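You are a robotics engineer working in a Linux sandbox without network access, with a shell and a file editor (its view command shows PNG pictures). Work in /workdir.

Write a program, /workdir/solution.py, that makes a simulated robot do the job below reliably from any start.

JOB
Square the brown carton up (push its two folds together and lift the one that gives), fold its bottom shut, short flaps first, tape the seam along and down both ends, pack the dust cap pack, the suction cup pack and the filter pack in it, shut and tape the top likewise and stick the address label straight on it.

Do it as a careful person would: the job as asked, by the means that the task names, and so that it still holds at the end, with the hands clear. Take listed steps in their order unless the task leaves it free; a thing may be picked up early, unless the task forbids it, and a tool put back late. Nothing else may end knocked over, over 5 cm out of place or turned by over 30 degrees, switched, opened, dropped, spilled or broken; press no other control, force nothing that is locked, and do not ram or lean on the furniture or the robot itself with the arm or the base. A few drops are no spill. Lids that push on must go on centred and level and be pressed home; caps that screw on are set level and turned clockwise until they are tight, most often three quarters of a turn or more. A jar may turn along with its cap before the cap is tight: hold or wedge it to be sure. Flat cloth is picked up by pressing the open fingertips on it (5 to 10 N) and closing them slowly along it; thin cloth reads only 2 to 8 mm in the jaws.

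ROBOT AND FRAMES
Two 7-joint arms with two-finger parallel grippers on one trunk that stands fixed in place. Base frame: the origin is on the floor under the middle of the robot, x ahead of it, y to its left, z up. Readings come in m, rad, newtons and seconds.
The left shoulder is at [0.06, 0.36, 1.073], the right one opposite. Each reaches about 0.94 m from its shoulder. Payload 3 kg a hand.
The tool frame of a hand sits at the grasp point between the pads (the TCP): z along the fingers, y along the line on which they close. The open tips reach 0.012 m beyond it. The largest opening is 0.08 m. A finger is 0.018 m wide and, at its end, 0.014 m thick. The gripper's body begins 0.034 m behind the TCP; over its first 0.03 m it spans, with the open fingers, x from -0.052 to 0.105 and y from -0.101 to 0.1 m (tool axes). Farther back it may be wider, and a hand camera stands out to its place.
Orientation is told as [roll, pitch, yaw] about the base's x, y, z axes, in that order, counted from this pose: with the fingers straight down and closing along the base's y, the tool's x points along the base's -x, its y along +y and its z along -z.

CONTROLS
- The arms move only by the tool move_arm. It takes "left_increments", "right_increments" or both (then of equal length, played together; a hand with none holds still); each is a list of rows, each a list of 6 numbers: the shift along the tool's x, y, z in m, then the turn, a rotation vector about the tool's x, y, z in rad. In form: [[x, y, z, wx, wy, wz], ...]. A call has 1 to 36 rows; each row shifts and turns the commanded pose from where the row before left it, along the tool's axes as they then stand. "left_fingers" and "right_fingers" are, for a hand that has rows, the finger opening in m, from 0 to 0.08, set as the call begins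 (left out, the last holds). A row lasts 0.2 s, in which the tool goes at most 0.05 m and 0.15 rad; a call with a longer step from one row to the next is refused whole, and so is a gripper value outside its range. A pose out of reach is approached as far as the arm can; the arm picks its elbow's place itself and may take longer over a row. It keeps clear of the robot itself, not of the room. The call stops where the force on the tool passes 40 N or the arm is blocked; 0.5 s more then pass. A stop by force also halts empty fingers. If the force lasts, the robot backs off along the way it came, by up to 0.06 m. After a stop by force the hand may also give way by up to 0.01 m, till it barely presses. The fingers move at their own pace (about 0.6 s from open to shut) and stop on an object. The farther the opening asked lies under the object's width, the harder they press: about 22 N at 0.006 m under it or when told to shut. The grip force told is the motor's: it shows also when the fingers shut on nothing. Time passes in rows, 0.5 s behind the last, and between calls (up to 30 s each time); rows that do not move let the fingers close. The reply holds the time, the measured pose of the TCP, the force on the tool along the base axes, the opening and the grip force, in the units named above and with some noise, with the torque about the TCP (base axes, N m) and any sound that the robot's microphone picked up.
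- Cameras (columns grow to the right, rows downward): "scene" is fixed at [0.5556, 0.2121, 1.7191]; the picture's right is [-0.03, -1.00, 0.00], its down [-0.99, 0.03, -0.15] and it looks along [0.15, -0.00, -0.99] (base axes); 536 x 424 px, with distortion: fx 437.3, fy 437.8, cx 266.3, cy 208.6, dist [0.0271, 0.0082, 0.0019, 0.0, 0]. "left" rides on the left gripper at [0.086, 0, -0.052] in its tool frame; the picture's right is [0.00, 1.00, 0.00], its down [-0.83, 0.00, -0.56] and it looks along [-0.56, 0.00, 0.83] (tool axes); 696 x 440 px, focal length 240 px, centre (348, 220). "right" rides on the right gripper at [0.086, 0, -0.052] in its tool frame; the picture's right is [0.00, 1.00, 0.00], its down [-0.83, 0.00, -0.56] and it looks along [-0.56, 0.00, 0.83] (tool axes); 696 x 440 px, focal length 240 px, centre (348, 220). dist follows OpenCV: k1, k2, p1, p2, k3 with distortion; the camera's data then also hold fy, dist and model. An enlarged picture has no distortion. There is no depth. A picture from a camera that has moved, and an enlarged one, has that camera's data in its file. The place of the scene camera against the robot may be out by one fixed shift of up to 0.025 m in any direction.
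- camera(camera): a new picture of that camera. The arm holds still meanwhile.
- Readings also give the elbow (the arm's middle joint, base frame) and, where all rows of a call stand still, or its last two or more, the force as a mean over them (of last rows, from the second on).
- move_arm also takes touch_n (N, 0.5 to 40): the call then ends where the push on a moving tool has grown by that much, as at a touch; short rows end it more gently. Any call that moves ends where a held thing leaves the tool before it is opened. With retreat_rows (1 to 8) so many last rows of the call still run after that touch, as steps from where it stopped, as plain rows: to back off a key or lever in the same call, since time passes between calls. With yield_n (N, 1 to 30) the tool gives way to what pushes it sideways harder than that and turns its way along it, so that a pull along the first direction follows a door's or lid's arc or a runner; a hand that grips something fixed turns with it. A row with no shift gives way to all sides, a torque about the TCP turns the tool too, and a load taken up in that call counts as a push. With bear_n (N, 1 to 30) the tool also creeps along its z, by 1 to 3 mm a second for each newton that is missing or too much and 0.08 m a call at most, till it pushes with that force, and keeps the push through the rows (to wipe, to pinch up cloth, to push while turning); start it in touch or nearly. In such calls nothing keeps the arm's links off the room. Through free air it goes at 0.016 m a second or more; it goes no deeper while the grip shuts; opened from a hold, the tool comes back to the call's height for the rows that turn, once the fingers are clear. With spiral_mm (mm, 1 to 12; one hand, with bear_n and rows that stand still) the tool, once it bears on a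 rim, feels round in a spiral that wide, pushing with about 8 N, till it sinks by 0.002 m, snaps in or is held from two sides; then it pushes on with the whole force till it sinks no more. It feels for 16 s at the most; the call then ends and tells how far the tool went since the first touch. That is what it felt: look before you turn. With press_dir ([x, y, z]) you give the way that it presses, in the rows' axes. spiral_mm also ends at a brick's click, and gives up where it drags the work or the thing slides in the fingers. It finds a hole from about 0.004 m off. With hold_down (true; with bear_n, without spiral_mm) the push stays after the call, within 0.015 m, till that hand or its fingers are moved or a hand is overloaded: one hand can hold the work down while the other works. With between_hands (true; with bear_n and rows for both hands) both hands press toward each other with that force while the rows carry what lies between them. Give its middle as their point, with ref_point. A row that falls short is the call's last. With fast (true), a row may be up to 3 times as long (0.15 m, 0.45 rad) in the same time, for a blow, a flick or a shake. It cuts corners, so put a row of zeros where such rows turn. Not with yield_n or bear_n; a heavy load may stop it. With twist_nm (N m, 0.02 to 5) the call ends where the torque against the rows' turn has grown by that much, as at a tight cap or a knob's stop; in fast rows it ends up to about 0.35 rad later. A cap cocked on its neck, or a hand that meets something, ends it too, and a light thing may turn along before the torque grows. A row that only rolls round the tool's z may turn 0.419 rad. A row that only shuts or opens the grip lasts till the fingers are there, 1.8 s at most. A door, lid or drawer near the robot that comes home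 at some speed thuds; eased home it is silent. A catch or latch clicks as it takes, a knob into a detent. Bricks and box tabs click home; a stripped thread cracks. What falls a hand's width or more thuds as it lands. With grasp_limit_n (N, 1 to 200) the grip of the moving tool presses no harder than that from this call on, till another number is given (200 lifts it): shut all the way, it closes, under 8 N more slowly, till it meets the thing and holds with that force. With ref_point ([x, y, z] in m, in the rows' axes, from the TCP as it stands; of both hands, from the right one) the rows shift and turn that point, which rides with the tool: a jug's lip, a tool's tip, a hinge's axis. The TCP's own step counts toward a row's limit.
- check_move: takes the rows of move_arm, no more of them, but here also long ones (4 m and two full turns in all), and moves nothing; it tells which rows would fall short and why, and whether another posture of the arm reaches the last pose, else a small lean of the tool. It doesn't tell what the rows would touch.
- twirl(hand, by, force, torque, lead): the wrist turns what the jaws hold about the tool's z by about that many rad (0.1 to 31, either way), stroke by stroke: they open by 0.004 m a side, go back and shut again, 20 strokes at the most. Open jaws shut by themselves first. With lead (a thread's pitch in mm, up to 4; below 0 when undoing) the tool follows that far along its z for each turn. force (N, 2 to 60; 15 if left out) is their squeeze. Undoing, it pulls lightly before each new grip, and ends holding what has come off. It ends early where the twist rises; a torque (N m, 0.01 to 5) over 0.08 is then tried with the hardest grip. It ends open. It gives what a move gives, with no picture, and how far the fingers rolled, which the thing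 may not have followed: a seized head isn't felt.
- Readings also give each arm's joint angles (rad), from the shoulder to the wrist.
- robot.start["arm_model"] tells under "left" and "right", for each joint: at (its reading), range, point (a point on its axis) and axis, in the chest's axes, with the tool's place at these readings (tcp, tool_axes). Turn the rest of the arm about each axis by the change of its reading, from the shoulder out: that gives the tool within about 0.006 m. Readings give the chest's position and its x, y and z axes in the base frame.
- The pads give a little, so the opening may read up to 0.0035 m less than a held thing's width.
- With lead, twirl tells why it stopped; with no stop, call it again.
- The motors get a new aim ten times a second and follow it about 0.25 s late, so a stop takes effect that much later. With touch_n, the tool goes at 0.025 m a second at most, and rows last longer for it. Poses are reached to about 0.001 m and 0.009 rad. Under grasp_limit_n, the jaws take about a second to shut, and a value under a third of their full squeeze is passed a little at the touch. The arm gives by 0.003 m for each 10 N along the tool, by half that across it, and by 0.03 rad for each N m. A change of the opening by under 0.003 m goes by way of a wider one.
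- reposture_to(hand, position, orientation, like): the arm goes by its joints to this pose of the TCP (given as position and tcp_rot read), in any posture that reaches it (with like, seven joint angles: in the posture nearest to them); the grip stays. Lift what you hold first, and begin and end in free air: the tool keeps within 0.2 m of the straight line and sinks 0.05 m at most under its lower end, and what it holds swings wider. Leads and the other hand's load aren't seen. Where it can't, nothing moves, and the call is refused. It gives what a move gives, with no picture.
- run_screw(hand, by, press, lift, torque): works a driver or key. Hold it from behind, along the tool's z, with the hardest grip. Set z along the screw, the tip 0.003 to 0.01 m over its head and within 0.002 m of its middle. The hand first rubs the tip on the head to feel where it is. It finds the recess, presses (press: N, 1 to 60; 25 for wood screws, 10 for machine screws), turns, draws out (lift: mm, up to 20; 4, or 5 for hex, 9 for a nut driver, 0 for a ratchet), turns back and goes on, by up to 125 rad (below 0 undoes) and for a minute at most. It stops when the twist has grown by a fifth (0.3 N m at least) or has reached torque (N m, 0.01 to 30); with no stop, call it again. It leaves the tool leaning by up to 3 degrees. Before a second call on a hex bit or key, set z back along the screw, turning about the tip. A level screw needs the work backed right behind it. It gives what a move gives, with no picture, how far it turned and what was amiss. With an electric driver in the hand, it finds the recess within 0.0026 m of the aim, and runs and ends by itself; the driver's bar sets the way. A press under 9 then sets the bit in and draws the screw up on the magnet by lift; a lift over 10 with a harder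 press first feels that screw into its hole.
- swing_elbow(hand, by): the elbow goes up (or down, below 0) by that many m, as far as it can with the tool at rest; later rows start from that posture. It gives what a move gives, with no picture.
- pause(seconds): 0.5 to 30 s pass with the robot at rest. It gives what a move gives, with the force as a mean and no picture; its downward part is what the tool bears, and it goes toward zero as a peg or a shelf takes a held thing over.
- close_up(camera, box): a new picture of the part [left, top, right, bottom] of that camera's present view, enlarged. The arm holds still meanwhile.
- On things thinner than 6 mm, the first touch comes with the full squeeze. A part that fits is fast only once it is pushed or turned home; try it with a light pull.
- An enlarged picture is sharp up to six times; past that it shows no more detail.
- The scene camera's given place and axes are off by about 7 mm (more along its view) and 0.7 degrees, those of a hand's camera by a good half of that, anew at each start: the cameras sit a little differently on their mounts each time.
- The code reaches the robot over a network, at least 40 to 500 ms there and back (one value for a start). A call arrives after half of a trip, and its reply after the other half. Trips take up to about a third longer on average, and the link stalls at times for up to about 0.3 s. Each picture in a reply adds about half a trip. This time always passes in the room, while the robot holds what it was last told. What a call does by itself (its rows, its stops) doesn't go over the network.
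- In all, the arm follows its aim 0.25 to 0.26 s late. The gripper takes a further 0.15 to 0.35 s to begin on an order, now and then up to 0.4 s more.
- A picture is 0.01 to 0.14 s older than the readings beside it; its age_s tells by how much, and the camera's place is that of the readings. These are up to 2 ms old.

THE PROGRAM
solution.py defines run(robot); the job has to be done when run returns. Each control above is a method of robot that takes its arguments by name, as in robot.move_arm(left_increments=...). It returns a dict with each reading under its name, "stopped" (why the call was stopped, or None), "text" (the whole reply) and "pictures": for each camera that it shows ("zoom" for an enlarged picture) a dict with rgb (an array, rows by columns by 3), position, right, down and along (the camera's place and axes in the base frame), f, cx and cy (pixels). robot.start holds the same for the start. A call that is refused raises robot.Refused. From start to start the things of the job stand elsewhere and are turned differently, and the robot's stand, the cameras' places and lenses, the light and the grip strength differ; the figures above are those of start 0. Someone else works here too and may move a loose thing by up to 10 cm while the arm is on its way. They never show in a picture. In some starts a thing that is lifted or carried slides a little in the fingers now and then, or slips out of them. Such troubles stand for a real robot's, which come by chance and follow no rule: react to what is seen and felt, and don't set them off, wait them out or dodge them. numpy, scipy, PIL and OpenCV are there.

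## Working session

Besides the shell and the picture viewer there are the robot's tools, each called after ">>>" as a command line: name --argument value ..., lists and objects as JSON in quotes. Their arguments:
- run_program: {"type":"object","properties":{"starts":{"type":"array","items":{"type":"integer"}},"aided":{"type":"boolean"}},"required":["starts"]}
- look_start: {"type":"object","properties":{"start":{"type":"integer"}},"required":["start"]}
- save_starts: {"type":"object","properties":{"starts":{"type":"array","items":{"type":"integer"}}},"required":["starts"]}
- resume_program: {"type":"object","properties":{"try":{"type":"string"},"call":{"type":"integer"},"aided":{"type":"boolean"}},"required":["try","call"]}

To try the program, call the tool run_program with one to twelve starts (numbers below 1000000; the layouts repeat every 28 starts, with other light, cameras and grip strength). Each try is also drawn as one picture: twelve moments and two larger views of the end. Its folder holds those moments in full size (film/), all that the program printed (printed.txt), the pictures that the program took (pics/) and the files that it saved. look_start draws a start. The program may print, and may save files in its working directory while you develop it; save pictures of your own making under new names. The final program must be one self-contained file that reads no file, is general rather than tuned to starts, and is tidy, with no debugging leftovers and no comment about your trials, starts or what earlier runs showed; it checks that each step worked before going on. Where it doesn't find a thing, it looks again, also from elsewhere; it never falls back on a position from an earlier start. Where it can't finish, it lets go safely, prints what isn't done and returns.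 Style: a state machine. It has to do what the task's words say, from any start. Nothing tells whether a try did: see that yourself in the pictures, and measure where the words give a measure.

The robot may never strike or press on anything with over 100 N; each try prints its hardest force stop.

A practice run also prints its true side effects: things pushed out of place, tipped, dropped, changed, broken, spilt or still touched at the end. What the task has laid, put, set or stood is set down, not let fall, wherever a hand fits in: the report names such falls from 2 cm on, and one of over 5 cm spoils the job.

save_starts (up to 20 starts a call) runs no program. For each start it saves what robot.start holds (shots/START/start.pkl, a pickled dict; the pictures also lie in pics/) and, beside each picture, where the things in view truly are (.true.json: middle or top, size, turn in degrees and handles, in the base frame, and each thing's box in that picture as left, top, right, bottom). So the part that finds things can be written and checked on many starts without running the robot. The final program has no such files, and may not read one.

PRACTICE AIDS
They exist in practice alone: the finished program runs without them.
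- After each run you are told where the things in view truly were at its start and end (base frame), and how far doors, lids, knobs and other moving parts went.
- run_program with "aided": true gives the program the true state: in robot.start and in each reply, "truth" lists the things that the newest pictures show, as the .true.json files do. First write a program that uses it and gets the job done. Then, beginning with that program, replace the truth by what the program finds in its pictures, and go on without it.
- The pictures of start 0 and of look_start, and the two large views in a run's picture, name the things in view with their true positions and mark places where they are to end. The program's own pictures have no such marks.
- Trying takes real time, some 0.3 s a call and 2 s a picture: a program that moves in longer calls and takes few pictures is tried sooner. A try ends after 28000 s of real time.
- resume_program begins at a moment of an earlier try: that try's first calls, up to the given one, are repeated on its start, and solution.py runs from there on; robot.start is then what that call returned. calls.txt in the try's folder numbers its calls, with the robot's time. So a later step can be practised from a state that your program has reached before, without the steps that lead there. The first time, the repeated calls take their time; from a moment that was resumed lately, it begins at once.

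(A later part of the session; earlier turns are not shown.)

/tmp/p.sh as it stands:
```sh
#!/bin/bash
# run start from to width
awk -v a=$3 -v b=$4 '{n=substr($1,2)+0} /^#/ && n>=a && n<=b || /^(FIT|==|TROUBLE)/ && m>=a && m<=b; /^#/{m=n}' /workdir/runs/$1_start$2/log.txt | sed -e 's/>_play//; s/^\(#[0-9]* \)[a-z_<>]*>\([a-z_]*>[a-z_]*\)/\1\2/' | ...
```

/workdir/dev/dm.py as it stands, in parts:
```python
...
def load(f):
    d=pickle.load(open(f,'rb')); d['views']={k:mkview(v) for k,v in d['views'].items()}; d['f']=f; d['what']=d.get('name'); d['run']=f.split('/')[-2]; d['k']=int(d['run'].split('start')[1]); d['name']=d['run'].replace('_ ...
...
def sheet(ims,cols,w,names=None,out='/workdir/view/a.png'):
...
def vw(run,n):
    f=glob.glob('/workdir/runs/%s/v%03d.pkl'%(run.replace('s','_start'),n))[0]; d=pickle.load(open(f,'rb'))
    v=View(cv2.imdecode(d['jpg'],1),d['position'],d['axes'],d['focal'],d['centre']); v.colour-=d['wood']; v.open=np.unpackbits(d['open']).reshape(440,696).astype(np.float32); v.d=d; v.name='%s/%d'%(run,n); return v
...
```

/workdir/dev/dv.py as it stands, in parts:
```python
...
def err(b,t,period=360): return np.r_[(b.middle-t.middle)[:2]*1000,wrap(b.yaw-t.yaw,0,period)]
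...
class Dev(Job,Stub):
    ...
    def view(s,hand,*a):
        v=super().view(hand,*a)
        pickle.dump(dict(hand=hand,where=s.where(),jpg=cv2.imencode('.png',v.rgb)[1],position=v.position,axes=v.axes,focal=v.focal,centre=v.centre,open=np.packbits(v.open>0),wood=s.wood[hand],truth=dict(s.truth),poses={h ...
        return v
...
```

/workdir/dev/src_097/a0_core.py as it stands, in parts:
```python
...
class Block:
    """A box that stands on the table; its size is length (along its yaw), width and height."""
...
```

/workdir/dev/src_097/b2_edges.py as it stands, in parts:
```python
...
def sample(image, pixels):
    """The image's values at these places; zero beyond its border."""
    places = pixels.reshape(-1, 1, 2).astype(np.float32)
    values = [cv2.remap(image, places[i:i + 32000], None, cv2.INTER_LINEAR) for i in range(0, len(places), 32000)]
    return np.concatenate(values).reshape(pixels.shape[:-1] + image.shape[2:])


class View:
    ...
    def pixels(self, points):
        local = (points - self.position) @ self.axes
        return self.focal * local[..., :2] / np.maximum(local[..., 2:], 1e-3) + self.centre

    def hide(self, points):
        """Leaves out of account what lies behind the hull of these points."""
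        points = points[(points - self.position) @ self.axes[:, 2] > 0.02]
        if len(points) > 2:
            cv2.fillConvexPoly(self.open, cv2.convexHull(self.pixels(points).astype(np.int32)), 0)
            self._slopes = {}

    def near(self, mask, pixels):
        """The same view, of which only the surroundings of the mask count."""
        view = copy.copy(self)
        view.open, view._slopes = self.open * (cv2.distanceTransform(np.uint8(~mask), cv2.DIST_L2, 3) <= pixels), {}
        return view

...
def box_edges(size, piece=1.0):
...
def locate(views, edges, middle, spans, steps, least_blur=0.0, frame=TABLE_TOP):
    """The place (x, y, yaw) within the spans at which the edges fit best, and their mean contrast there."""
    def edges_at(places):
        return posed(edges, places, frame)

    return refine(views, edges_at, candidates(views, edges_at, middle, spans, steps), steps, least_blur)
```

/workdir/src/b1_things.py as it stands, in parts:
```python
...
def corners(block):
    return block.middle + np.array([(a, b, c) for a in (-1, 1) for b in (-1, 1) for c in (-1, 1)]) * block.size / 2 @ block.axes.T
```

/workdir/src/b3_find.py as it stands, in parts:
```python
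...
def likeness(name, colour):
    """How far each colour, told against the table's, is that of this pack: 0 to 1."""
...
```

```bash
cd /workdir; cat src/e0_job.py; cat dev/dm.py
```

```text
# ---------------------------------------------------------------- the job

WORK_YAW = 32
STEPS = ('square the carton', 'shut and tape the bottom', 'pack the three packs', 'shut and tape the top', 'stick the label on')

# The stances while the bottom or the top is being shut, and the angle at which the left long flap then starts.
End = namedtuple('End', 'open ajar shut left_angle')
BOTTOM, TOP = End(UPENDED, UPENDED_AJAR, UPENDED_SHUT, 0), End(UPRIGHT_WIDE, UPRIGHT_AJAR, UPRIGHT_SHUT, -48)

# The state in which to go on after a setback, where it is not the same again.
AFTER_SETBACK = {'square_carton': 'check_square', 'check_square': 'align_carton', 'fold_right': 'fold_short',
                 'fold_left': 'shut_again', 'tape': 'check_tape', 'return_gun': 'check_tape', 'tidy_gun': 'take_label_off',
                 'take_label_off': 'stick_label', 'stick_label': 'check_label'}


class Job(Packing):
    """A state machine: each state is a method that does one step, checks it and returns the name of the next."""

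    def __init__(self, robot):
        super().__init__(robot)
        self.done, self.spot, self.end, self.tapings = [], None, BOTTOM, Counter()
        self.gun_home, self.gun_in_hand, self.gun_fell, self.gun_lies = None, False, False, None

    def run(self):
        state, visits, setbacks = 'survey', Counter(), Counter()
        while state:
            try:
                visits[state] += 1
                require(visits[state] < (30 if state in ('align_carton', 'clear_packs', 'pack') else 10), 'it gets no further')
                state = getattr(self, state)()
            except Trouble as trouble:
                print(f'{state}: {trouble}')
                setbacks[state] += 1
                going_on = setbacks[state] < 5
                recovered = self.recover(['left'] if going_on and state == 'fetch_gun' else HANDS)
                state = AFTER_SETBACK.get(state, state) if going_on and recovered else None
        if set(STEPS) - set(self.done):
            print('Not done:', ', '.join(step for step in STEPS if step not in self.done))

    def recover(self, hands):
        """Puts down what is held, lifts these hands clear and looks for what was lost; tells whether the job can go on."""
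        for attempt in range(6):
            try:
                self.let_go(hands)
                if self.carried:
                    self.find_lost_pack(self.carried[0])
                if self.gun_fell and attempt < 3:
                    self.right_fallen_gun()
                return True
            except Trouble as trouble:
                print(f'recovering: {trouble}')
        return False

    def let_go(self, hands):
        if self.gun_in_hand:
            self.call('pause', seconds=1)
            self.gun_fell = not self.holds_gun()
            if not self.gun_fell:
                self.shift('left', max(0.02, 1.02 - self.point('left', ROLLER)[2]) * Z, step=0.02, slack=0.05)
                self.gun = self.put_gun_down(self.gun_home)
            self.gun_in_hand = False
        if self.carried and self.holds_pack():
            self.set_down(self.packs[self.carried[0]])
        for hand in hands:
            p, R = self.pose(hand)
            if p[2] < ABOVE_ALL - 0.01:
                back = p - 0.025 * R[:, 2]
                self.go(hand, within_reach(hand, back, R), within_reach(hand, back + 0.02 * Z, R), step=0.005, slack=0.03,
                        fingers=min(0.08, self.gap(hand) + 0.012))
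        for hand in sorted(hands, key=lambda hand: -self.pose(hand)[0][2]):
            self.ease(hand)

    def find_lost_pack(self, name):
        if self.carton and self.packs_in_carton(name):
            self.packed[name] = self.packs.pop(name)
        else:
            self.packs[name] = self.search_pack(name, shapes(name))
        self.carried = None

    def right_fallen_gun(self):
        """Lays the gun so that it can be taken up again. If it is not on the table any more, the job goes on without it."""
        self.gun_fell = False
        self.gun = self.search_gun()
        self.gun_fell = True
        self.slide_gun_to(drawn_near(self.gun_home))
        self.gun_fell = False

    # ------------------------------------------------------------ parts of several states

    def bring(self, spot, yaw):
        """Looks for the carton and sets it on the spot, if it is not there."""
        for _ in range(3):
            self.carton = self.find_carton(self.carton)
            goal = Carton(spot, yaw, self.carton.stance)
            if apart(self.carton, goal) < 0.02 and abs(self.carton.yaw - yaw) < 5:
                return
            low = self.carton.middle[2] < TABLE + 0.1
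            self.carry(self.carton, goal, 0, (-0.03, 0.038 if low else 0))
            self.carton = goal
        raise Trouble('the carton does not stay on its spot')

    def slide_gun_to(self, goal):
        """Brings the gun to the goal, lying on its plate. An upturned one is turned over where the wrist has room for that."""
        for _ in range(8):
            lie = self.gun.lie
            aim = Gun(self.spot + vec(0.05, 0.36, 0), wrap(65, self.gun.yaw, 180)) if lie is UPTURNED else goal
            if lie in ON_EDGE or apart(self.gun, aim) > 0.02 or abs(wrap(self.gun.yaw - aim.yaw)) > 10:
                self.gun = self.slide_gun(self.gun, aim)
            elif lie is UPTURNED:
                self.gun = self.turn_gun_over(self.gun)
            else:
                return
        raise Trouble('the tape gun does not stay in its place')

    def tip(self, stance, grip=(0, 0)):
        goal = Carton(self.spot, 0, stance)
        self.carry(self.carton, goal, 90, grip)
        self.carton = goal

    def label_place(self):
        return Block(self.carton.at(-0.007, LABEL_SIDE), self.carton.yaw, (*LABEL[:2], UPRIGHT_SHUT.size[2] + 0.001))

    def packs_in_carton(self, name):
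        """Whether the pack's colour shows on the carton's floor."""
        self.travel({'left': (level(self.carton.at(0, 0.12), 1.07), side_axes('left', self.carton.across, -Z, 90))}, fingers=0.08)
        view = self.view('left')
        floor = grid((0, 0, 0), (0.09, 0.05, 0), (0.004, 0.004, 1)) @ self.carton.axes.T + self.carton.middle
        colours = sample(view.colour, view.pixels(floor))
        return np.mean(likeness(name, colours) * (colours[:, 0] > 4)) > 0.01

    # ------------------------------------------------------------ states

    def survey(self):
        self.overview(OVERVIEWS[0])
        for hand in HANDS:
            self.calibrate(hand)
        views = self.overview(OVERVIEWS[0])
        self.find_table(views)
        near, right, left = self.table
        self.spot = vec(near + 0.095, 0.19 - 0.8 * max(0, near - 0.53), 0)
        middle = vec(near + 0.22, (right + left) / 2, 0)
        self.flat = self.search('flat carton', lambda views: flat_in(views, Block(middle - 0.07 * X - 0.1 * Y, -90, FLAT), (0.15, 0.24, 60)),
                                0.14, seen=views)
        self.gun = self.search('tape gun', lambda views: gun_in(views[:1], Gun(middle + 0.25 * Y, 0), (0.18, 0.27, 60)),
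                               0.35, seen=views)
        self.label = self.search('label', lambda views: label_in(views[1:], Block(middle - 0.35 * Y, 0, LABEL), (0.18, 0.27, 56)),
                                 0.3, seen=views)
        views = views[1:] + self.overview(OVERVIEWS[1])
        self.packs = {name: self.search_pack(name, [size], views) for name, size in PACKS.items()}
        return 'align_carton'

    def align_carton(self):
        """Slides the flat carton to where both hands reach its folds; packs on that way are moved first."""
        self.carton = None
        goal = Block(self.spot + vec(0.005, 0.1, 0), -90, FLAT)
        way = sliding_way(self.flat, goal, self.fixtures(), self.packs.values())
        blocking = [name for name, pack in self.packs.items() if min(place.gap_to(pack) for place in way[1:]) < 0.005]
        if blocking and self.improve(blocking, True):
            return 'align_carton'
        self.withdraw('right')
        self.flat = self.find_flat(self.flat)
        if apart(self.flat, goal) < 0.012 and abs(self.flat.yaw - goal.yaw) < 4:
            return 'clear_packs'
        if apart(self.flat, way[0]) < 0.012:
            self.drag(sliding_way(self.flat, goal, self.fixtures(), self.packs.values()))
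            self.flat = self.find_flat(goal)
        return 'align_carton'

    def clear_packs(self):
        waiting = [name for name, pack in self.packs.items() if self.in_the_way(pack)]
        if waiting:
            require(self.improve(waiting, True), f'the {waiting[0]} cannot be moved out of the way')
            return 'clear_packs'
        self.withdraw('right')
        before, self.flat = self.flat, self.find_flat(self.flat)
        return 'square_carton' if apart(before, self.flat) < 0.01 else 'align_carton'

    def square_carton(self):
        self.push_open(self.flat)
        self.bend_walls(self.flat, 132)
        return 'check_square'

    def check_square(self):
        self.carton = self.find_carton(Carton(self.flat.at(0.095), self.flat.yaw + 90, TUBE))
        require(abs(self.carton.skew) < 12, 'the carton does not stay square')
        self.done.append(STEPS[0])
        return 'upend_carton'

    def upend_carton(self):
        self.tip(UPENDED)
        return 'fold_short'

    def fold_short(self):
        self.carton = self.carton.as_in(self.end.open)
        self.bring(self.spot, WORK_YAW)
        self.fold_short_flaps(self.carton)
        self.cover_short_flaps(self.carton)
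        return 'fold_right'

    def fold_right(self):
        self.shut_right_flap(self.carton, self.end.left_angle)
        return 'fold_left'

    def fold_left(self):
        self.carton = self.carton.as_in(self.end.shut)
        self.shut_left_flap(self.carton, self.end.left_angle)
        return 'fetch_gun'

    def shut_again(self):
        """Sets the right hand to long flaps that have sprung up part of the way; if they are upright, all is folded anew."""
        self.carton = self.find_carton(self.carton, stances=self.end[:3])
        if self.carton.stance is self.end.open:
            return 'fold_short'
        self.bring(self.spot, WORK_YAW)
        self.take_seam_posture(self.carton)
        self.go('right', *[within_reach('right', *on_long_flap('right', self.carton, 30, reach, 0.02, 50)) for reach in (0.13, FLAP)],
                *folding_right_flap(self.carton, 29, COVERED))
        return 'fold_right'

    def fetch_gun(self):
        """Brings the gun upright beside the carton, while the right hand keeps the seam shut."""
        self.shift('right', 0 * Z, hold=3, bear_n=13, press=-Z, hold_down=True)
        self.carton = self.find_carton(self.carton, ['left'])
        before, self.gun = self.gun, self.find_gun(self.gun)
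        if self.gun_home is None or apart(before, self.gun) > 0.03:
            self.gun_home = self.gun
        if apart(self.gun, drawn_near(self.gun)) > 0.006:
            self.gun = self.slide_gun(self.gun, drawn_near(self.gun))
        self.grip_gun(gun_grasp(self.gun))
        self.gun_in_hand = True
        self.raise_gun(self.gun, self.carton)
        hold = self.gun_hold()
        turned, slid = abs(hold.angle - GUN_HOLD.angle), np.linalg.norm(hold.slide)
        require(turned < 9 and slid < 0.012, 'the tape gun has slipped in the fingers')
        self.gun_lies = GUN_HOLD if turned < 1.5 and slid < 0.003 else hold
        return 'tape'

    def tape(self):
        self.tapings[self.end] += 1
        self.lay_tape(self.carton, self.gun_lies)
        return 'return_gun'

    def return_gun(self):
        self.gun = self.put_gun_down(self.gun_home)
        self.gun_in_hand = False
        return 'check_tape'

    def check_tape(self):
        self.carton = self.find_carton(self.carton, stances=self.end[:3])
        missing = self.missing_tape(self.carton)
        if missing and self.tapings[self.end] < 3:
            return 'shut_again'
        self.carton = self.carton.as_in(self.end.shut)
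        if missing:
            print(f'No tape shows on the {missing}')
        else:
            self.done.append(STEPS[1] if self.end is BOTTOM else STEPS[3])
        return 'turn_on_end' if self.end is BOTTOM else 'tidy_gun'

    def tidy_gun(self):
        """Slides the gun back to where it lay at first, if it could not be laid down there."""
        self.gun = self.find_gun(self.gun)
        self.slide_gun_to(self.gun_home)
        return 'take_label_off'

    def turn_on_end(self):
        self.bring(self.spot, 0)
        self.tip(ON_END)
        return 'turn_upright'

    def turn_upright(self):
        self.carton = self.find_carton(self.carton)
        self.tip(UPRIGHT, (-0.036, 0))
        self.end = TOP
        return 'make_room'

    def make_room(self):
        self.bring(self.spot, WORK_YAW)
        self.open_left_flap(self.carton)
        self.carton = self.carton.as_in(UPRIGHT_WIDE)
        return 'pack'

    def pack(self):
        if not self.packs:
            self.done.append(STEPS[2])
            return 'fold_short'
        self.carton = self.find_carton(self.carton)
        name = next(iter(self.packs))
        grasp = self.packing_grasp(name, self.packs[name])
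        if grasp is None:
            require(self.improve([name], False), f'the {name} cannot be reached')
        elif self.hover(name, 'left', grasp.aimed(self.packs[name])):
            self.lift(name, grasp)
            _, along, roll = PLACES[name]
            below = self.packed['suction cup pack'].size[2] if name == 'filter pack' else 0
            self.lower_into(self.carton, along, roll, TABLE + 0.009 + below + self.packs[name].size[2] + 0.0003 * roll)
            require(self.packs_in_carton(name), f'the {name} does not show in the carton')
            self.packed[name], self.carried = self.packs.pop(name), None
        return 'pack'

    def take_label_off(self):
        hand = np.vstack([hand_points(label_grasp(self.label, back), 0.056) for back in (0, 0.04)])
        spots = [self.spot + shift * Y for shift in np.arange(0, 0.1, 0.02)]
        self.bring(max(spots, key=lambda spot: min(0.025, Carton(spot, WORK_YAW, UPRIGHT_SHUT).hull.distance(hand))), WORK_YAW)
        self.withdraw('left')
        self.label = self.find_label(self.label)
        self.take_label(self.label)
        return 'stick_label'

    def stick_label(self):
        self.grip('right', 0.0)
        hold = self.label_hold(self.carton)
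        if hold is None:
            return 'take_label_off'
        self.lay_label(self.carton, hold)
        return 'check_label'

    def check_label(self):
        self.carton = self.find_carton(self.carton)
        label, contrast = label_in(self.look_at(self.carton), self.label_place(), (0.06, 0.04, 24), WHITER)
        if contrast < 0.22:
            return 'stick_label'
        self.withdraw('right')
        self.press_label(label)
        self.carton = self.find_carton(self.carton)
        label, contrast = label_in(self.look_at(self.carton), label, (0.02, 0.02, 8), WHITER)
        require(contrast > 0.25, 'the label has come off')
        if abs(label.yaw - self.carton.yaw) < 5:
            self.done.append(STEPS[4])
        return 'finish'

    def finish(self):
        self.withdraw(*HANDS)
        return None


def run(robot):
    Job(robot).run()
from dv import *
import json, warnings; warnings.simplefilter('ignore')
def mkview(d): return View(d['rgb'],d['position'],d['axes'],d['focal'],d['centre'])
def picview(p): return View(p['rgb'],vec(*p['position']),np.column_stack([p[k] for k in('right','down','along')]),p['f'],vec(p['cx'],p['cy']))
def load(f):
    d=pickle.load(open(f,'rb')); d['views']={k:mkview(v) for k,v in d['views'].items()}; d['f']=f; d['what']=d.get('name'); d['run']=f.split('/')[-2]; d['k']=int(d['run'].split('start')[1]); d['name']=d['run'].replace('_start','s')+'/'+f.split('/')[-1][1:4]; return d
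def dumps(tag,pat='0[7-9]*'): return [load(f) for f in sorted(glob.glob('/workdir/runs/%s/d???_%s.pkl'%(pat,tag)))]
def sheet(ims,cols,w,names=None,out='/workdir/view/a.png'):
    L=[]
    for i,im in enumerate(ims):
        im=np.ascontiguousarray(np.clip(im,0,255).astype(np.uint8)); 
        if im.ndim==2: im=np.dstack([im]*3)
        im=cv2.resize(im,(w,int(im.shape[0]*w/im.shape[1])),interpolation=cv2.INTER_AREA)
        if names: cv2.putText(im,names[i],(4,14),0,0.45,(255,255,0),1)
        L.append(im)
    rows=[]
    for i in range(0,len(L),cols):
        r=L[i:i+cols]; h=max(x.shape[0] for x in r)
        rows.append(np.hstack([np.pad(x,((0,h-x.shape[0]),(0,0),(0,0))) for x in r]+[np.zeros((h,w,3),np.uint8)]*(cols-len(r))))
    cv2.imwrite(out,np.vstack(rows)[:,:,::-1])
def draw(v,E,im=None,col=(0,255,0),gamma=1):
    im=(255*(v.rgb/255.)**gamma).astype(np.uint8) if im is None else im
    for e in E:
        s=v.position-e[0]
        if max(e[3]@s,e[4]@s)>0: cv2.line(im,*[tuple(np.clip(v.pixels(q)*16,-1e5,1e5).round().astype(int).tolist()) for q in e[:2]],col,1,cv2.LINE_AA,4)
    return im
def shots(ks=range(36)):
    for k in ks:
        st=pickle.load(open('/workdir/shots/%d/start.pkl'%k,'rb')); T={}
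        for c in ('scene','left','right'):
            j=json.load(open('/workdir/shots/%d/pics/000_%s.true.json'%(k,c)))
            for t in (j if isinstance(j,list) else j.get('things',j.get('truth'))): T[t['name']]=t
        poses={h:(vec(*st[h+'_position']),Rotation.from_euler('xyz',st[h+'_tcp_rot']).as_matrix()@FINGERS_DOWN) for h in HANDS}
        yield dict(name='sh%d'%k,truth=T,poses=poses,views={h:picview(st['pictures'][h]) for h in HANDS},start=st,k=k)
CAL=pickle.load(open('/workdir/dev/cal.pkl','rb'))
def cal(d,key,h=None):
    h=h or key; v=d['views'][key]
    if d['run']>'080': return v
    e=CAL[d['k'],h]; R=v.axes@CAMERA_AXES.T
    return View(v.rgb,v.position+R@(e[:3]-BIAS),v.axes@rot(Z,e[3]),v.focal,v.centre)
BIAS=vec(0,0,0)
class Tr(Stub):
    def __init__(s,d): s.truth=d['truth']; s.packs={}
def ortho(v,b,z,ha,hb,res=.0005):
    A,B=np.meshgrid(np.arange(-ha,ha,res),np.arange(hb,-hb,-res))
    return sample(v.rgb.astype(np.float32),v.pixels(level(b.middle,z)+A[...,None]*b.along+B[...,None]*b.across))
def ticks(im,ha,hb,res=.0005,step=.02):
    im=np.ascontiguousarray(np.clip(im,0,255).astype(np.uint8))
    for a in np.arange(-.2,.21,step):
        x,y=int(round((a+ha)/res)),int(round((hb-a)/res))
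        cv2.putText(im,'%d'%round(a*1000),(x-8,10),0,.3,(0,0,255),1); cv2.putText(im,'%d'%round(a*1000),(0,y+3),0,.3,(0,0,255),1)
        for b in np.arange(-.2,.21,step): cv2.circle(im,(x,int(round((hb-b)/res))),1,(0,255,0),-1)
    return im
def prep(d,key,h=None,wood=vec(0,.26,.4)):
    h=h or key; v=cal(d,key,h); v.colour=v.colour-wood.astype(np.float32); p,R=d['poses'][h]; g=d['gaps'][h]
    for s in (-1,1): v.hide(p+np.array([(x,s*(g/2+y),z) for x in (-.013,.013) for y,z in ((-.002,.014),(.017,.014),(-.002,-.008),(.04,-.034),(.01,-.034))])@R.T)
    o=[x for x in HANDS if x!=h][0]; P=hand_points(d['poses'][o],d['gaps'][o])
    for part in (P[:len(BODY)],P[len(BODY):]):
        part=part[(part-v.position)@v.axes[:,2]>.03]
        if len(part)>2: v.hide(part)
    return v
def stance(d):
    g=d['guess'].stance
    if isinstance(g,Stance): return g
    n=int(d['name'][-3:]); L=[s for s in (TUBE,UPENDED,UPENDED_SHUT,ON_END,UPRIGHT,UPRIGHT_SHUT) if s[:3]==g]
    return UPRIGHT_WIDE if L[0] is UPRIGHT and n>250 else L[0]

def vw(run,n):
    f=glob.glob('/workdir/runs/%s/v%03d.pkl'%(run.replace('s','_start'),n))[0]; d=pickle.load(open(f,'rb'))
    v=View(cv2.imdecode(d['jpg'],1),d['position'],d['axes'],d['focal'],d['centre']); v.colour-=d['wood']; v.open=np.unpackbits(d['open']).reshape(440,696).astype(np.float32); v.d=d; v.name='%s/%d'%(run,n); return v
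def vws(pat,where):
    out=[]
    for f in sorted(glob.glob('/workdir/runs/%s/log.txt'%pat)):
        for l in open(f):
            w=l.split()
            if len(w)>2 and w[2]=='camera' and re.search(where,w[1]): out.append(vw(f.split('/')[-2].replace('_start','s'),int(w[0][1:])))
    return out
```

```bash
cd /workdir; cat dev/dv.py; cat > /tmp/a.py <<'E'
import sys; sys.path.insert(0,'/workdir/dev')
from dm import *
ims=[];names=[]
for n in (29,32,41,74):
    v=vw('101s137',n); t=v.d['truth']['filter pack']; print(t)
    ims.append(v.rgb[80:330,200:500]); names.append(v.name)
for n in (29,32,41,74):
    v=vw('101s137',n); ims.append(255*likeness('filter pack',v.colour)[80:330,200:500]); names.append('')
sheet(ims,4,400,names)
E
cd /tmp; python3 a.py
```

```text
import sys, glob, pickle, time, os, inspect, traceback
sys.path.insert(0,'/workdir/dev')
for _f in sorted(glob.glob('/workdir/src/[a-y]*.py')): exec(compile(open(_f).read(),_f,'exec'))
np.set_printoptions(precision=3, suppress=True, linewidth=200)
def true_carton(b):
    T=b.truth; g=lambda *ks: next((np.array(T[k]['centre']) for k in ks if k in T),None)
    f,k,l,r=g('brown carton'),g('brown carton back wall'),g('brown carton left wall'),g('brown carton right wall')
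    if abs(l[2]-r[2])<.1: return (l+r)/2,wrap(bearing(l-r),0,180)
    return (f+k+l+r)/4,wrap(bearing(f-k)-90,0,180)
def err(b,t,period=360): return np.r_[(b.middle-t.middle)[:2]*1000,wrap(b.yaw-t.yaw,0,period)]
class Stop(Exception): pass
class Stub:
    def true_flat(s):
        t=s.truth['brown carton inside']; e=heading(t['yaw']); return Block(vec(*t['top'])+0.042*np.cross(Z,e)+0.075*e,t['yaw'],FLAT)
    def true_label(s):
        t=s.truth['address label']; return Block(t['centre'],t['yaw']+90,LABEL)
    def true_pack(s,name):
        t=s.truth.get(name,dict(centre=(0,0),yaw=0)); return Block(t['centre'],t['yaw'],PACKS[name])
    def true_gun(s):
        t=s.truth.get('red tape gun',dict(centre=(0,0),yaw=0)); return Gun(t['centre'],t['yaw'],ON_PLATE)
SKIP=('_play','call','move','go','shift','shift_both','<lambda>','wrapped','<genexpr>','<listcomp>','run','play','<module>','view','w')
class Dev(Job,Stub):
    "logs every call and every fit; truth is used for the log only"
    until=None; cap=750
    def __init__(s, robot):
        super().__init__(robot); s.truth={}; s.n=0; s.note(robot.start); s.ang=''; s.t0=time.time(); s.ref=None
        G=globals()
        for fn in ('flat_in','gun_in','label_in','carton_in','pack_in','handle_in','mount_error','hold_in','tape_shows'):
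            G.setdefault('_'+fn,G[fn]); G[fn]=s.logged(fn,G['_'+fn])
        for st in [k for k,v in Job.__dict__.items() if inspect.isfunction(v) and v.__code__.co_argcount==1 and k not in('run','__init__','label_place')]: setattr(s,st,s.state(st))
    def state(s,st):
        f=getattr(s,st)
        def w():
            if st==s.until: raise Stop()
            print('== #%d %s t=%d real=%d'%(s.n,st,s.reply['time_s'],time.time()-s.t0))
            try: return f()
            except Trouble as e:
                print('TROUBLE #%d'%s.n,st,e); s.troubles.append('#%d %s: %s'%(s.n,st,str(e)[:50])); raise
        return w
    def logged(s,fn,f):
        def w(*a,**k):
            t0=time.process_time(); r=f(*a,**k); dt=time.process_time()-t0
            try:
                if fn=='mount_error': print('FIT',fn,r)
                elif fn=='tape_shows': s.tapes=getattr(s,'tapes','')+'.#'[bool(r)]
                elif fn in('handle_in','hold_in'):
                    h=r if fn=='handle_in' else r[0]; print('FIT #%d'%s.n,fn,h and (h.slide*1000).round(1),h and round(h.angle,1),'' if fn=='handle_in' else round(r[1],2),end=' ')
                    hand='left' if fn=='handle_in' else 'right'; g=s.truth['red tape gun' if hand=='left' else 'address label']; p,R=s.pose(hand); c=R.T@(g['centre']-p)
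                    if hand=='left': d=R.T@(g['handles'][0]-p)-c; sig=-math.degrees(math.atan2(d[2],d[0])); print('true',((c-rot(Y,sig)@vec(-.037,.019,.004))*1000).round(1),round(sig,1))
                    else: print('true',c,g['yaw'])
                else:
                    b=r[0]; print('FIT #%d'%s.n,fn,a[1] if fn=='pack_in' else '',len(a[0]),b.middle[:2],round(b.yaw,1),np.round(r[1:],2),'cpu %.1f'%dt,end=' ')
                    if fn!='pack_in': print('guess',err(b,a[1]).round(0),end=' ')
                    if fn=='gun_in': print('roll',b.lie.roll,'tilt',s.truth.get('red tape gun',{}).get('tilt'),end=' ')
                    if fn=='carton_in': print(b.stance.top,b.size[2],'skew',round(b.skew,1),end=' ')
                    t={'flat_in':s.true_flat,'gun_in':s.true_gun,'label_in':s.true_label,'pack_in':lambda:s.true_pack(a[1]),'carton_in':lambda:Carton(*true_carton(s),b.stance)}[fn]()
                    print('err',err(b,t,180).round(1))
            except Exception: print()
            return r
        return w
    def note(s,r):
        for t in r.get('truth',[]) or []: s.truth[t['name']]=t
    def where(s): return '>'.join([f.function for f in inspect.stack(0) if f.function not in SKIP and '/src/' in f.filename][:3][::-1])
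    def call(s,name,**kw):
        if s.n>s.cap: raise Stop()
        s.n+=1
        try: r=super().call(name,**kw)
        except Trouble as e: print('#%d'%s.n,s.where(),'REFUSED',str(e)[:200]); raise
        s.note(r); o=['#%d'%s.n,s.where()]
        if name!='move_arm': o.append(name)
        o+=[f'{k[:5]}={kw[k]:.3g}' for k in ('bear_n','touch_n') if k in kw]
        for h in HANDS:
            if h+'_increments' in kw or abs(s.force(h)).max()>2.5:
                p,F,C=s.pose(h)[0],vec(*s.reply.get(h+'_mean force',s.force(h))),s.carton
                if h=='left' and s.gun_in_hand: p=s.point(h,GUN_HOLD.point(ROLLER)); F=F+4.3*Z
                if C: p,F=(p-C.middle)@C.axes,F@C.axes
                o.append(h[0].upper()+'(%d %d %d) F(%.1f %.1f %.1f) g%.1f'%(*(p*1000).round(),*F,s.gap(h)*1000))
                if h=='left' and s.gun_in_hand: o.append('T%.2f'%np.dot(s.reply['left_wrist_torque'],C.across))
        if 'turn_gun' in o[1]: o.append('G%.0f T%.2f'%(s.reply['left_grip_force'],np.dot(s.reply['left_wrist_torque'],s.gun.across)))
        if r['stopped'] and 'as was asked' not in r['stopped']: o.append('STOP '+r['stopped'][:70])
        for l in r['text'].split('\n'):
            if 'leant' in l: o.append(l[:60])
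            if 'out of reach' in l and name=='move_arm': o.append('REACH '+l[l.find('('):][:260])
            if 'heard' in l: o.append(l[:60])
        q=[(h[0],*np.round(s.reply[h+'_joint angles'],2).tolist(),round(s.reply[h+'_elbow'][2],2)) for h in HANDS]
        with open('joints.txt','a') as f: print('#%d'%s.n,o[1],*q[0],*q[1],file=f)
        a=s.angles()
        if a!=s.ang: o.append('{'+a+'}'); s.ang=a
        print(*o); return r
    def angles(s): return ' '.join('%s=%s'%(''.join(w[0] for w in n.split()[2:]),round(t['now'])) for n,t in sorted(s.truth.items()) if 'now' in t and ('flap' in n or 'left' in n) and abs(t['now'])>1.5)
    def view(s,hand,*a):
        v=super().view(hand,*a)
        pickle.dump(dict(hand=hand,where=s.where(),jpg=cv2.imencode('.png',v.rgb)[1],position=v.position,axes=v.axes,focal=v.focal,centre=v.centre,open=np.packbits(v.open>0),wood=s.wood[hand],truth=dict(s.truth),poses={h:s.pose(h) for h in HANDS},gaps={h:s.gap(h) for h in HANDS},carton=s.carton,gun=s.gun,label=s.label,packs=dict(s.packs),flat=s.flat,table=s.table),open('v%03d.pkl'%s.n,'wb'))
        return v
    def play(s,until=None):
        s.until=until; s.troubles=[]; out=sys.stdout; sys.stdout=open('log.txt','a',1); crash=''
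        try: s.run()
        except Stop: pass
        except Exception: traceback.print_exc(file=sys.stdout); crash='CRASH'
        print('calls',s.n,'real',round(time.time()-s.t0),getattr(s,'tapes','')); sys.stdout=out; print(crash,'done',len(s.done),'calls',s.n,getattr(s,'tapes',''),*s.troubles[:8],sep='; ')
{'name': 'filter pack', 'centre': [0.757, -0.038, 0.756], 'size': [0.09, 0.048, 0.032], 'yaw': 171.0, 'tilt': 0, 'foot_top_z': [0.74, 0.772]}
{'name': 'filter pack', 'centre': [0.757, -0.038, 0.756], 'size': [0.09, 0.048, 0.032], 'yaw': 171.0, 'tilt': 0, 'foot_top_z': [0.74, 0.772]}
{'name': 'filter pack', 'centre': [0.757, -0.038, 0.756], 'size': [0.09, 0.048, 0.032], 'yaw': 171.0, 'tilt': 0, 'foot_top_z': [0.74, 0.772]}
{'name': 'filter pack', 'centre': [0.757, -0.038, 0.756], 'size': [0.09, 0.048, 0.032], 'yaw': 171.0, 'tilt': 0, 'foot_top_z': [0.74, 0.772]}
```

View /workdir/view/a.png

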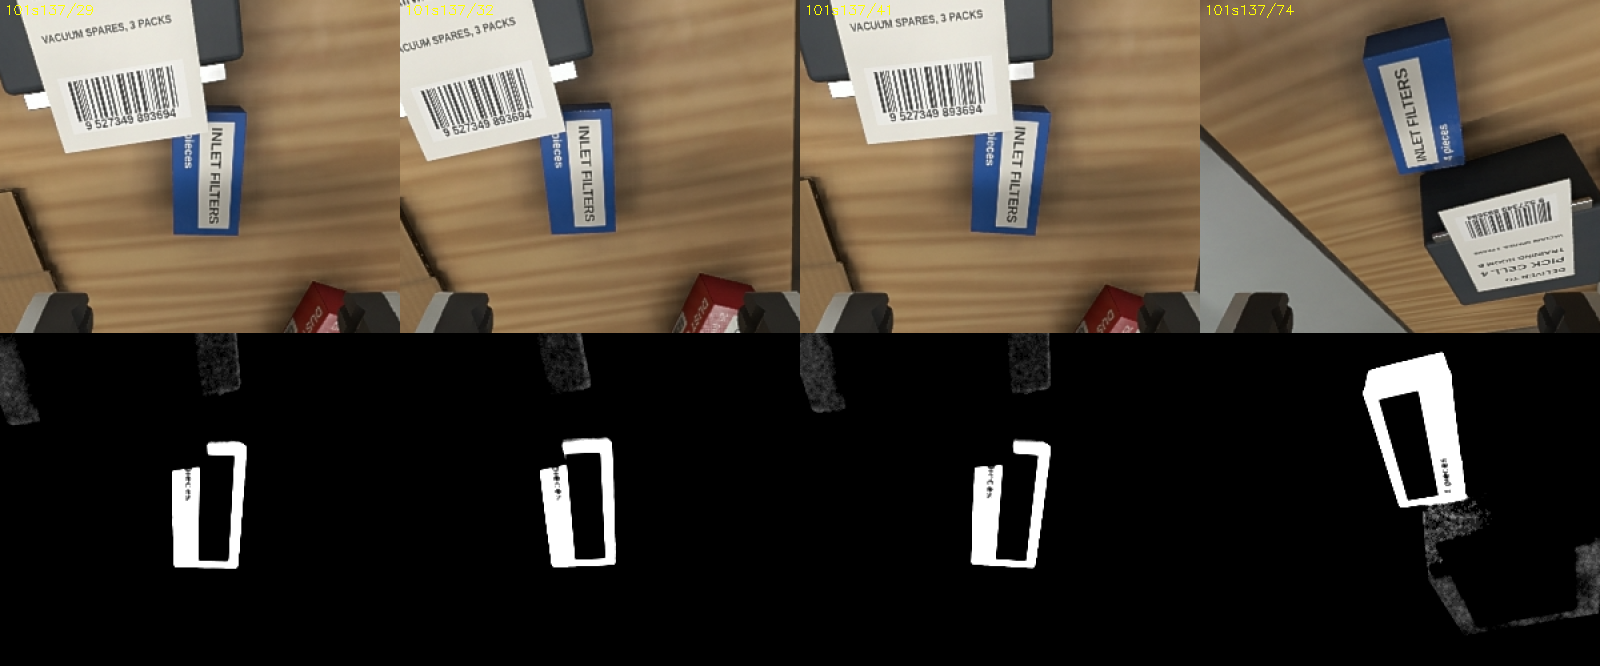

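```bash
cd /workdir; cat > /tmp/a.py <<'E'
import sys; sys.path.insert(0,'/workdir/dev')
from dm import *
import dv
class Patch(namedtuple('Patch', 'view mask')):
    def contrast(self, edges, blur):
        start, end, _, face, other_face = np.moveaxis(edges, -2, 0)
        sight = self.view.position - start
        outline = (face * sight).sum(axis=-1) * (other_face * sight).sum(axis=-1) < 0
        beyond = np.linspace(start, end, 5)[1:-1] + (0.004 + blur) * (face + other_face)
        return self.view.contrast(edges, blur) - outline * sample(self.mask, self.view.pixels(beyond)).mean(axis=0)
def pack2(views, name, area, shapes):
    points = np.stack(np.meshgrid(*[np.arange(area[i], area[i + 2], 0.005) for i in (0, 1)], [TABLE + 0.025]), axis=-1)[:, :, 0]
    masks=[likeness(name, view.colour) * view.open for view in views]
    votes = np.mean([sample(m, view.pixels(points)) for m,view in zip(masks,views)], axis=0)
    votes = cv2.GaussianBlur(votes, (0, 0), 4, borderType=cv2.BORDER_CONSTANT)
    x, y, _ = points.reshape(-1, 3)[votes.argmax()]
    views = [Patch(view.near(m > 0.5, 0.02 * view.focal / np.linalg.norm(view.position - (x, y, TABLE))),m) for m,view in zip(masks,views)]
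    fits = [(*locate(views, box_edges(shape), (x, y, 0), (0.04, 0.04, 90), (0.004, 0.004, 6), 0.0005 * len(views)), shape) for shape in shapes]
    place, contrast, shape = max(fits, key=lambda fit: fit[1])
    return Block(place, place[2], shape), contrast, votes.max()
cases=[]
for f in sorted(glob.glob('/workdir/runs/*/log.txt')):
    run=f.split('/')[-2]
    if run<'088': continue
    k=0
    for l in open(f):
        m=re.match(r'FIT #(\d+) pack_in (.* pack) 1 ',l)
        if m and k<14: cases.append((run.replace('_start','s'),int(m[1]),m[2])); k+=1
part=int(sys.argv[1]); out=[]
for run,n,name in cases[part::2]:
    try: v=vw(run,n)
    except Exception: continue
    d=v.d; t=d['truth'][name]
    if t['tilt']>3: continue
    T=Block(t['centre'],t['yaw'],PACKS[name]); before=d['packs'][name]
    for b in [d['gun']]+([d['carton'].hull] if d['carton'] else []): v.hide(corners(b))
    area=np.r_[before.middle[:2]-.13,before.middle[:2]+.13].clip(d['table'].right-.05)
    r=[]
    for fn in (pack_in,pack2):
        p,c,de=fn([v],name,area,[PACKS[name]]); r+=[*err(p,T,180),c]
    out.append((run,n,name,r))
pickle.dump(out,open('/tmp/pk%d.pkl'%part,'wb'))
E
cd /tmp; (python3 a.py 0 & python3 a.py 1; wait); cat > b.py <<'E'
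import pickle,numpy as np
np.set_printoptions(precision=2,suppress=True,linewidth=200)
o=pickle.load(open('/tmp/pk0.pkl','rb'))+pickle.load(open('/tmp/pk1.pkl','rb')); A=np.array([x[3] for x in o]); print(len(o))
for k in (0,4):
    e=np.hypot(A[:,k],A[:,k+1]); print(np.percentile(e,[50,90,97,100]),np.percentile(abs(A[:,k+2]),[50,90,97,100]),np.percentile(A[:,k+3],[0,2,10,50]))
for x in o:
    r=np.array(x[3])
    if max(np.hypot(*r[:2]),np.hypot(*r[4:6]))>4 or max(abs(r[2]),abs(r[6]))>3.5 or r[7]<.32: print(*x[:3],r)
E
python3 b.py
```

```text
248
[ 1.02  2.12 18.99 59.1 ] [ 0.36  1.1   3.78 25.77] [0.24 0.31 0.35 0.41]
[ 1.04  2.    3.02 58.76] [ 0.31  0.9   3.55 87.5 ] [0.21 0.31 0.35 0.41]
089s5 60 suction cup pack [-56.02   5.25  25.77   0.27 -56.2    5.25  25.77   0.26]
097s124 16 suction cup pack [-0.33  1.12  1.09  0.3  -0.33  1.12  1.09  0.3 ]
097s127 333 suction cup pack [ 12.21  57.82 -21.32   0.24  14.59  56.41 -24.33   0.24]
101s130 40 suction cup pack [-2.43 -0.   -7.18  0.37 -2.41 -0.   -7.18  0.37]
101s136 323 suction cup pack [-0.16  0.48  0.17  0.32 -0.16  0.48  0.17  0.32]
101s137 29 filter pack [ -1.8  -18.47  -3.     0.38  -4.     0.77  -1.26   0.32]
101s137 35 filter pack [ -2.23 -19.3   -3.55   0.37   1.71   0.74  -0.18   0.33]
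101s137 41 filter pack [  0.16  -9.   -16.12   0.35   1.55   0.55   0.03   0.33]
101s137 47 filter pack [ -2.26 -19.25  -3.56   0.37   1.36   0.65  -0.05   0.34]
101s137 53 filter pack [ -2.41 -19.52  -3.56   0.37   1.45   0.51   0.48   0.33]
101s137 59 filter pack [ -2.06 -19.18  -3.7    0.37   1.67   0.51  -0.05   0.34]
101s137 65 filter pack [ -2.42 -19.31  -3.91   0.37   1.41   0.8   -0.39   0.34]
095s23 287 suction cup pack [-4.86 -0.03  6.39  0.38 -1.08 -1.16  0.24  0.39]
097s118 41 suction cup pack [-27.01  24.5   -2.33   0.24 -55.33  19.77 -87.5    0.21]
097s119 311 suction cup pack [-0.73 -1.26 -0.4   0.31 -0.73 -1.31 -0.55  0.31]
099s124 17 suction cup pack [-0.06  1.28  1.55  0.29 -0.06  1.28  1.55  0.29]
101s137 32 filter pack [0.6  1.77 4.33 0.4  0.64 1.65 4.5  0.37]
101s137 38 filter pack [0.82 1.95 3.83 0.4  0.72 1.42 4.26 0.38]
101s137 44 filter pack [2.32 7.51 0.36 0.39 0.85 1.79 4.05 0.36]
101s137 68 filter pack [ 0.16 -0.29 -3.36  0.43  0.03 -1.27 -3.92  0.43]
```

```bash
cd /workdir; /tmp/p.sh 101 131 425 475 200
```

```text
#425 round_edge>roll bear_=5.39 L(121 2 51) F(4.7 0.3 5.2) g21.8 T0.24 R(49 -76 63) F(-1.2 -0.5 14.1) g50.5
#426 round_edge>roll bear_=5.31 L(124 3 43) F(3.3 0.2 0.5) g21.8 T-0.51 R(49 -76 63) F(-1.4 0.0 14.2) g50.5 heard: rip
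#427 round_edge>roll bear_=4.37 L(124 2 39) F(5.6 0.1 0.7) g22.1 T-0.60 R(49 -76 63) F(-1.3 0.0 14.3) g50.6
#428 lay_tape>roll bear_=4.37 L(124 2 5) F(5.3 -0.1 1.4) g22.1 T-0.60 R(49 -76 63) F(-1.6 -0.5 14.8) g50.6 heard: rip, rip
#429 cut>roll bear_=4 L(123 2 7) F(2.6 -0.1 0.1) g22.1 T-0.60 R(49 -76 63) F(-0.8 -0.3 14.0) g50.6
#430 cut>roll bear_=4 L(124 2 5) F(1.6 0.1 0.5) g22.1 T-0.61 R(49 -76 63) F(-1.2 -0.1 14.0) g50.6
#431 cut>roll bear_=4 L(123 3 6) F(2.5 -0.6 0.4) g22.1 T-0.61 R(49 -76 63) F(-0.9 0.1 14.2) g50.6 heard: snap
#432 lay_tape>leave L(144 3 8) F(-0.2 0.0 0.5) g22.1 T-0.22 R(49 -76 63) F(-1.4 -0.7 14.9) g50.6
#433 lay_tape>leave L(270 221 133) F(-0.7 -0.3 -0.2) g22.1 T-0.10 R(49 -76 63) F(-3.4 -0.2 16.0) g50.7
#434 tape>lay_tape L(271 222 134) F(-0.3 -0.4 0.2) g22.1 T-0.07 R(49 -76 74) F(-0.1 0.3 0.9) g50.3
#435 tape>lay_tape L(271 221 134) F(-0.1 0.8 -0.6) g21.7 T-0.07 R(-38 -123 196) F(-0.3 1.2 0.1) g50.3
== #435 return_gun t=1065 real=634
#436 return_gun>put_gun_down L(439 245 103) F(-0.9 -0.4 -0.8) g21.7 T0.23 G25 T0.19
#437 return_gun>put_gun_down L(375 197 18) F(0.9 0.1 0.9) g22.1 T0.19 G25 T0.23
#438 return_gun>put_gun_down camera L(375 197 18) F(0.9 0.1 0.9) g22.1 T0.19 G25 T0.23
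FIT #438 handle_in [-0.5  0.   3.6] -11.3  true [ 1.9 -1.6  3.1] -11.7
#439 return_gun>put_gun_down L(386 177 9) F(0.5 0.2 0.7) g22.1 T0.20 G25 T0.20
#440 return_gun>put_gun_down touch=6 L(387 179 -16) F(0.3 -0.5 0.9) g22.1 T0.13 G25 T0.23
#441 put_gun_down>grip L(387 179 -16) F(0.2 0.1 3.9) g42.2 T-0.02 G0 T0.02
#442 return_gun>put_gun_down L(386 177 134) F(0.3 -0.2 4.1) g42.2 T0.00 G0 T0.03
== #442 check_tape t=1083 real=647
#443 travel>come L(3 120 210) F(0.1 -0.1 0.5) g80.3 R(0 -122 211) F(0.1 -0.6 0.1) g80.0
#444 track>look_at camera
#445 track>look_at camera
FIT #445 carton_in  2 [0.555 0.153] 26.2 [0.15] cpu 0.5 guess [-60. -44.  -5.] left flap out 0.174 skew 0.0 err [-62.6 -41.3  -4.8]
FIT #445 carton_in  2 [0.649 0.145] 32.3 [0.2] cpu 0.6 guess [ 34. -53.   1.] ajar 0.101 skew 1.4 err [ 30.9 -49.5   1.4]
FIT #445 carton_in  2 [0.618 0.198] 31.1 [0.16] cpu 0.6 guess [3. 0. 0.] shut 0.101 skew -4.1 err [0.5 3.4 0.2]
#446 travel>come L(-2 56 212) F(0.1 -1.1 -0.3) g80.3 R(2 -181 211) F(-0.5 0.1 -0.2) g80.0
#447 track>look_at camera
#448 track>look_at camera
FIT #448 carton_in  2 [0.643 0.159] -2.2 [0.17] cpu 0.4 guess [ -6.  14. -34.] left flap out 0.174 skew 0.3 err [ 25.2 -35.1 -33.1]
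FIT #448 carton_in  2 [0.618 0.198] 31.3 [0.22] cpu 0.6 guess [-31.  53.  -1.] ajar 0.101 skew -4.0 err [0.3 3.4 0.4]
FIT #448 carton_in  2 [0.619 0.198] 31.1 [0.16] cpu 0.6 guess [-30.  53.  -1.] shut 0.101 skew -4.0 err [0.6 3.5 0.2]
#449 travel>come L(1 121 211) F(0.0 0.0 1.3) g80.3 R(4 -120 210) F(-1.4 0.2 -0.4) g80.0
#450 track>look_at camera
#451 track>look_at camera
FIT #451 carton_in  2 [0.551 0.155] 24.3 [0.16] cpu 0.5 guess [-67. -43.  -7.] left flap out 0.174 skew -0.5 err [-66.6 -39.6  -6.6]
FIT #451 carton_in  2 [0.65  0.146] 31.9 [0.2] cpu 0.6 guess [ 31. -52.   1.] ajar 0.101 skew -0.4 err [ 31.5 -48.3   0.9]
FIT #451 carton_in  2 [0.618 0.198] 30.8 [0.17] cpu 0.6 guess [ 0.  0. -1.] shut 0.101 skew -4.1 err [ 0.5  3.5 -0.1]
#452 travel>come L(1 56 209) F(1.0 0.8 -0.7) g80.3 R(5 -181 209) F(0.0 -0.4 -0.8) g80.0
#453 track>look_at camera
#454 track>look_at camera
FIT #454 carton_in  2 [0.623 0.197] 33.7 [0.17] cpu 0.4 guess [-27.  50.   2.] left flap out 0.174 skew 2.0 err [4.8 2.1 2.8]
FIT #454 carton_in  2 [0.618 0.198] 30.9 [0.21] cpu 0.5 guess [-31.  51.  -1.] ajar 0.101 skew -3.6 err [0.4 3.2 0. ]
FIT #454 carton_in  2 [0.618 0.198] 30.7 [0.16] cpu 0.5 guess [-31.  52.  -1.] shut 0.101 skew -4.2 err [ 0.5  3.7 -0.2]
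TROUBLE #454 check_tape the carton is not to be seen clearly
#455 recover>let_go L(2 57 255) F(0.0 -0.1 0.2) g80.3
#456 recover>let_go R(0 -183 255) F(0.1 -0.6 -0.7) g80.0
#457 let_go>ease L(149 357 310) F(-0.9 -1.3 0.5) g80.3
#458 ease>reposture reposture_to
#459 let_go>ease R(-409 -603 310) F(-0.2 0.4 0.1) g80.0
#460 ease>reposture reposture_to
== #460 check_tape t=1115 real=670
#461 travel>come L(0 118 212) F(0.2 -0.3 -0.1) g80.3 R(1 -121 211) F(-0.1 0.1 0.3) g80.0
#462 track>look_at camera
#463 track>look_at camera
FIT #463 carton_in  2 [0.555 0.156] 24.5 [0.15] cpu 0.5 guess [-61. -42.  -6.] left flap out 0.174 skew 4.2 err [-63.1 -38.7  -6.5]
FIT #463 carton_in  2 [0.648 0.147] 31.7 [0.2] cpu 0.5 guess [ 33. -51.   1.] ajar 0.101 skew -0.2 err [ 30.3 -47.8   0.7]
FIT #463 carton_in  2 [0.618 0.199] 30.5 [0.16] cpu 0.5 guess [ 3.  1. -0.] shut 0.101 skew -4.3 err [ 0.1  4.2 -0.4]
#464 travel>come L(1 60 210) F(-0.7 -0.5 -0.3) g80.3 R(2 -182 209) F(-0.8 0.8 1.0) g80.0
#465 track>look_at camera
#466 track>look_at camera
FIT #466 carton_in  2 [0.624 0.198] 33.9 [0.17] cpu 0.4 guess [-24.  51.   2.] left flap out 0.174 skew 1.8 err [6.4 3.6 3. ]
FIT #466 carton_in  2 [0.619 0.198] 31.3 [0.21] cpu 0.5 guess [-30.  51.  -0.] ajar 0.101 skew -3.6 err [0.7 3.1 0.4]
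FIT #466 carton_in  2 [0.619 0.198] 29.9 [0.16] cpu 0.5 guess [-30.  51.  -2.] shut 0.101 skew -2.1 err [ 0.8  3.2 -1. ]
#467 travel>come L(1 120 210) F(0.2 0.3 0.3) g80.3 R(4 -121 211) F(-1.0 0.3 0.6) g80.0
#468 track>look_at camera
#469 track>look_at camera
FIT #469 carton_in  2 [0.552 0.154] 24.6 [0.15] cpu 0.4 guess [-67. -44.  -7.] left flap out 0.174 skew 0.4 err [-65.9 -40.4  -6.3]
FIT #469 carton_in  2 [0.649 0.146] 31.6 [0.19] cpu 0.5 guess [ 30. -52.   0.] ajar 0.101 skew -0.4 err [ 31.  -48.4   0.6]
FIT #469 carton_in  2 [0.614 0.196] 31.4 [0.16] cpu 0.5 guess [-5. -2.  0.] shut 0.101 skew -0.1 err [-3.9  1.3  0.5]
#470 travel>come L(0 57 209) F(-0.2 0.1 1.2) g80.3 R(5 -181 211) F(0.9 -0.4 0.6) g80.0
#471 track>look_at camera
#472 track>look_at camera
FIT #472 carton_in  2 [0.624 0.197] 33.8 [0.17] cpu 0.4 guess [-25.  51.   2.] left flap out 0.174 skew 3.1 err [5.7 2.7 2.9]
FIT #472 carton_in  2 [0.618 0.198] 30.7 [0.21] cpu 0.5 guess [-31.  52.  -1.] ajar 0.101 skew -3.4 err [ 0.4  3.6 -0.2]
FIT #472 carton_in  2 [0.619 0.198] 30.6 [0.16] cpu 0.6 guess [-30.  52.  -1.] shut 0.101 skew -3.9 err [ 0.9  3.5 -0.3]
TROUBLE #472 check_tape the carton is not to be seen clearly
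#473 recover>let_go L(1 59 255) F(-0.2 -0.1 -0.7) g80.3
#474 recover>let_go R(0 -181 255) F(0.6 -0.6 0.6) g80.0
#475 let_go>ease R(-405 -606 312) F(-0.3 -0.7 -1.0) g80.0
```

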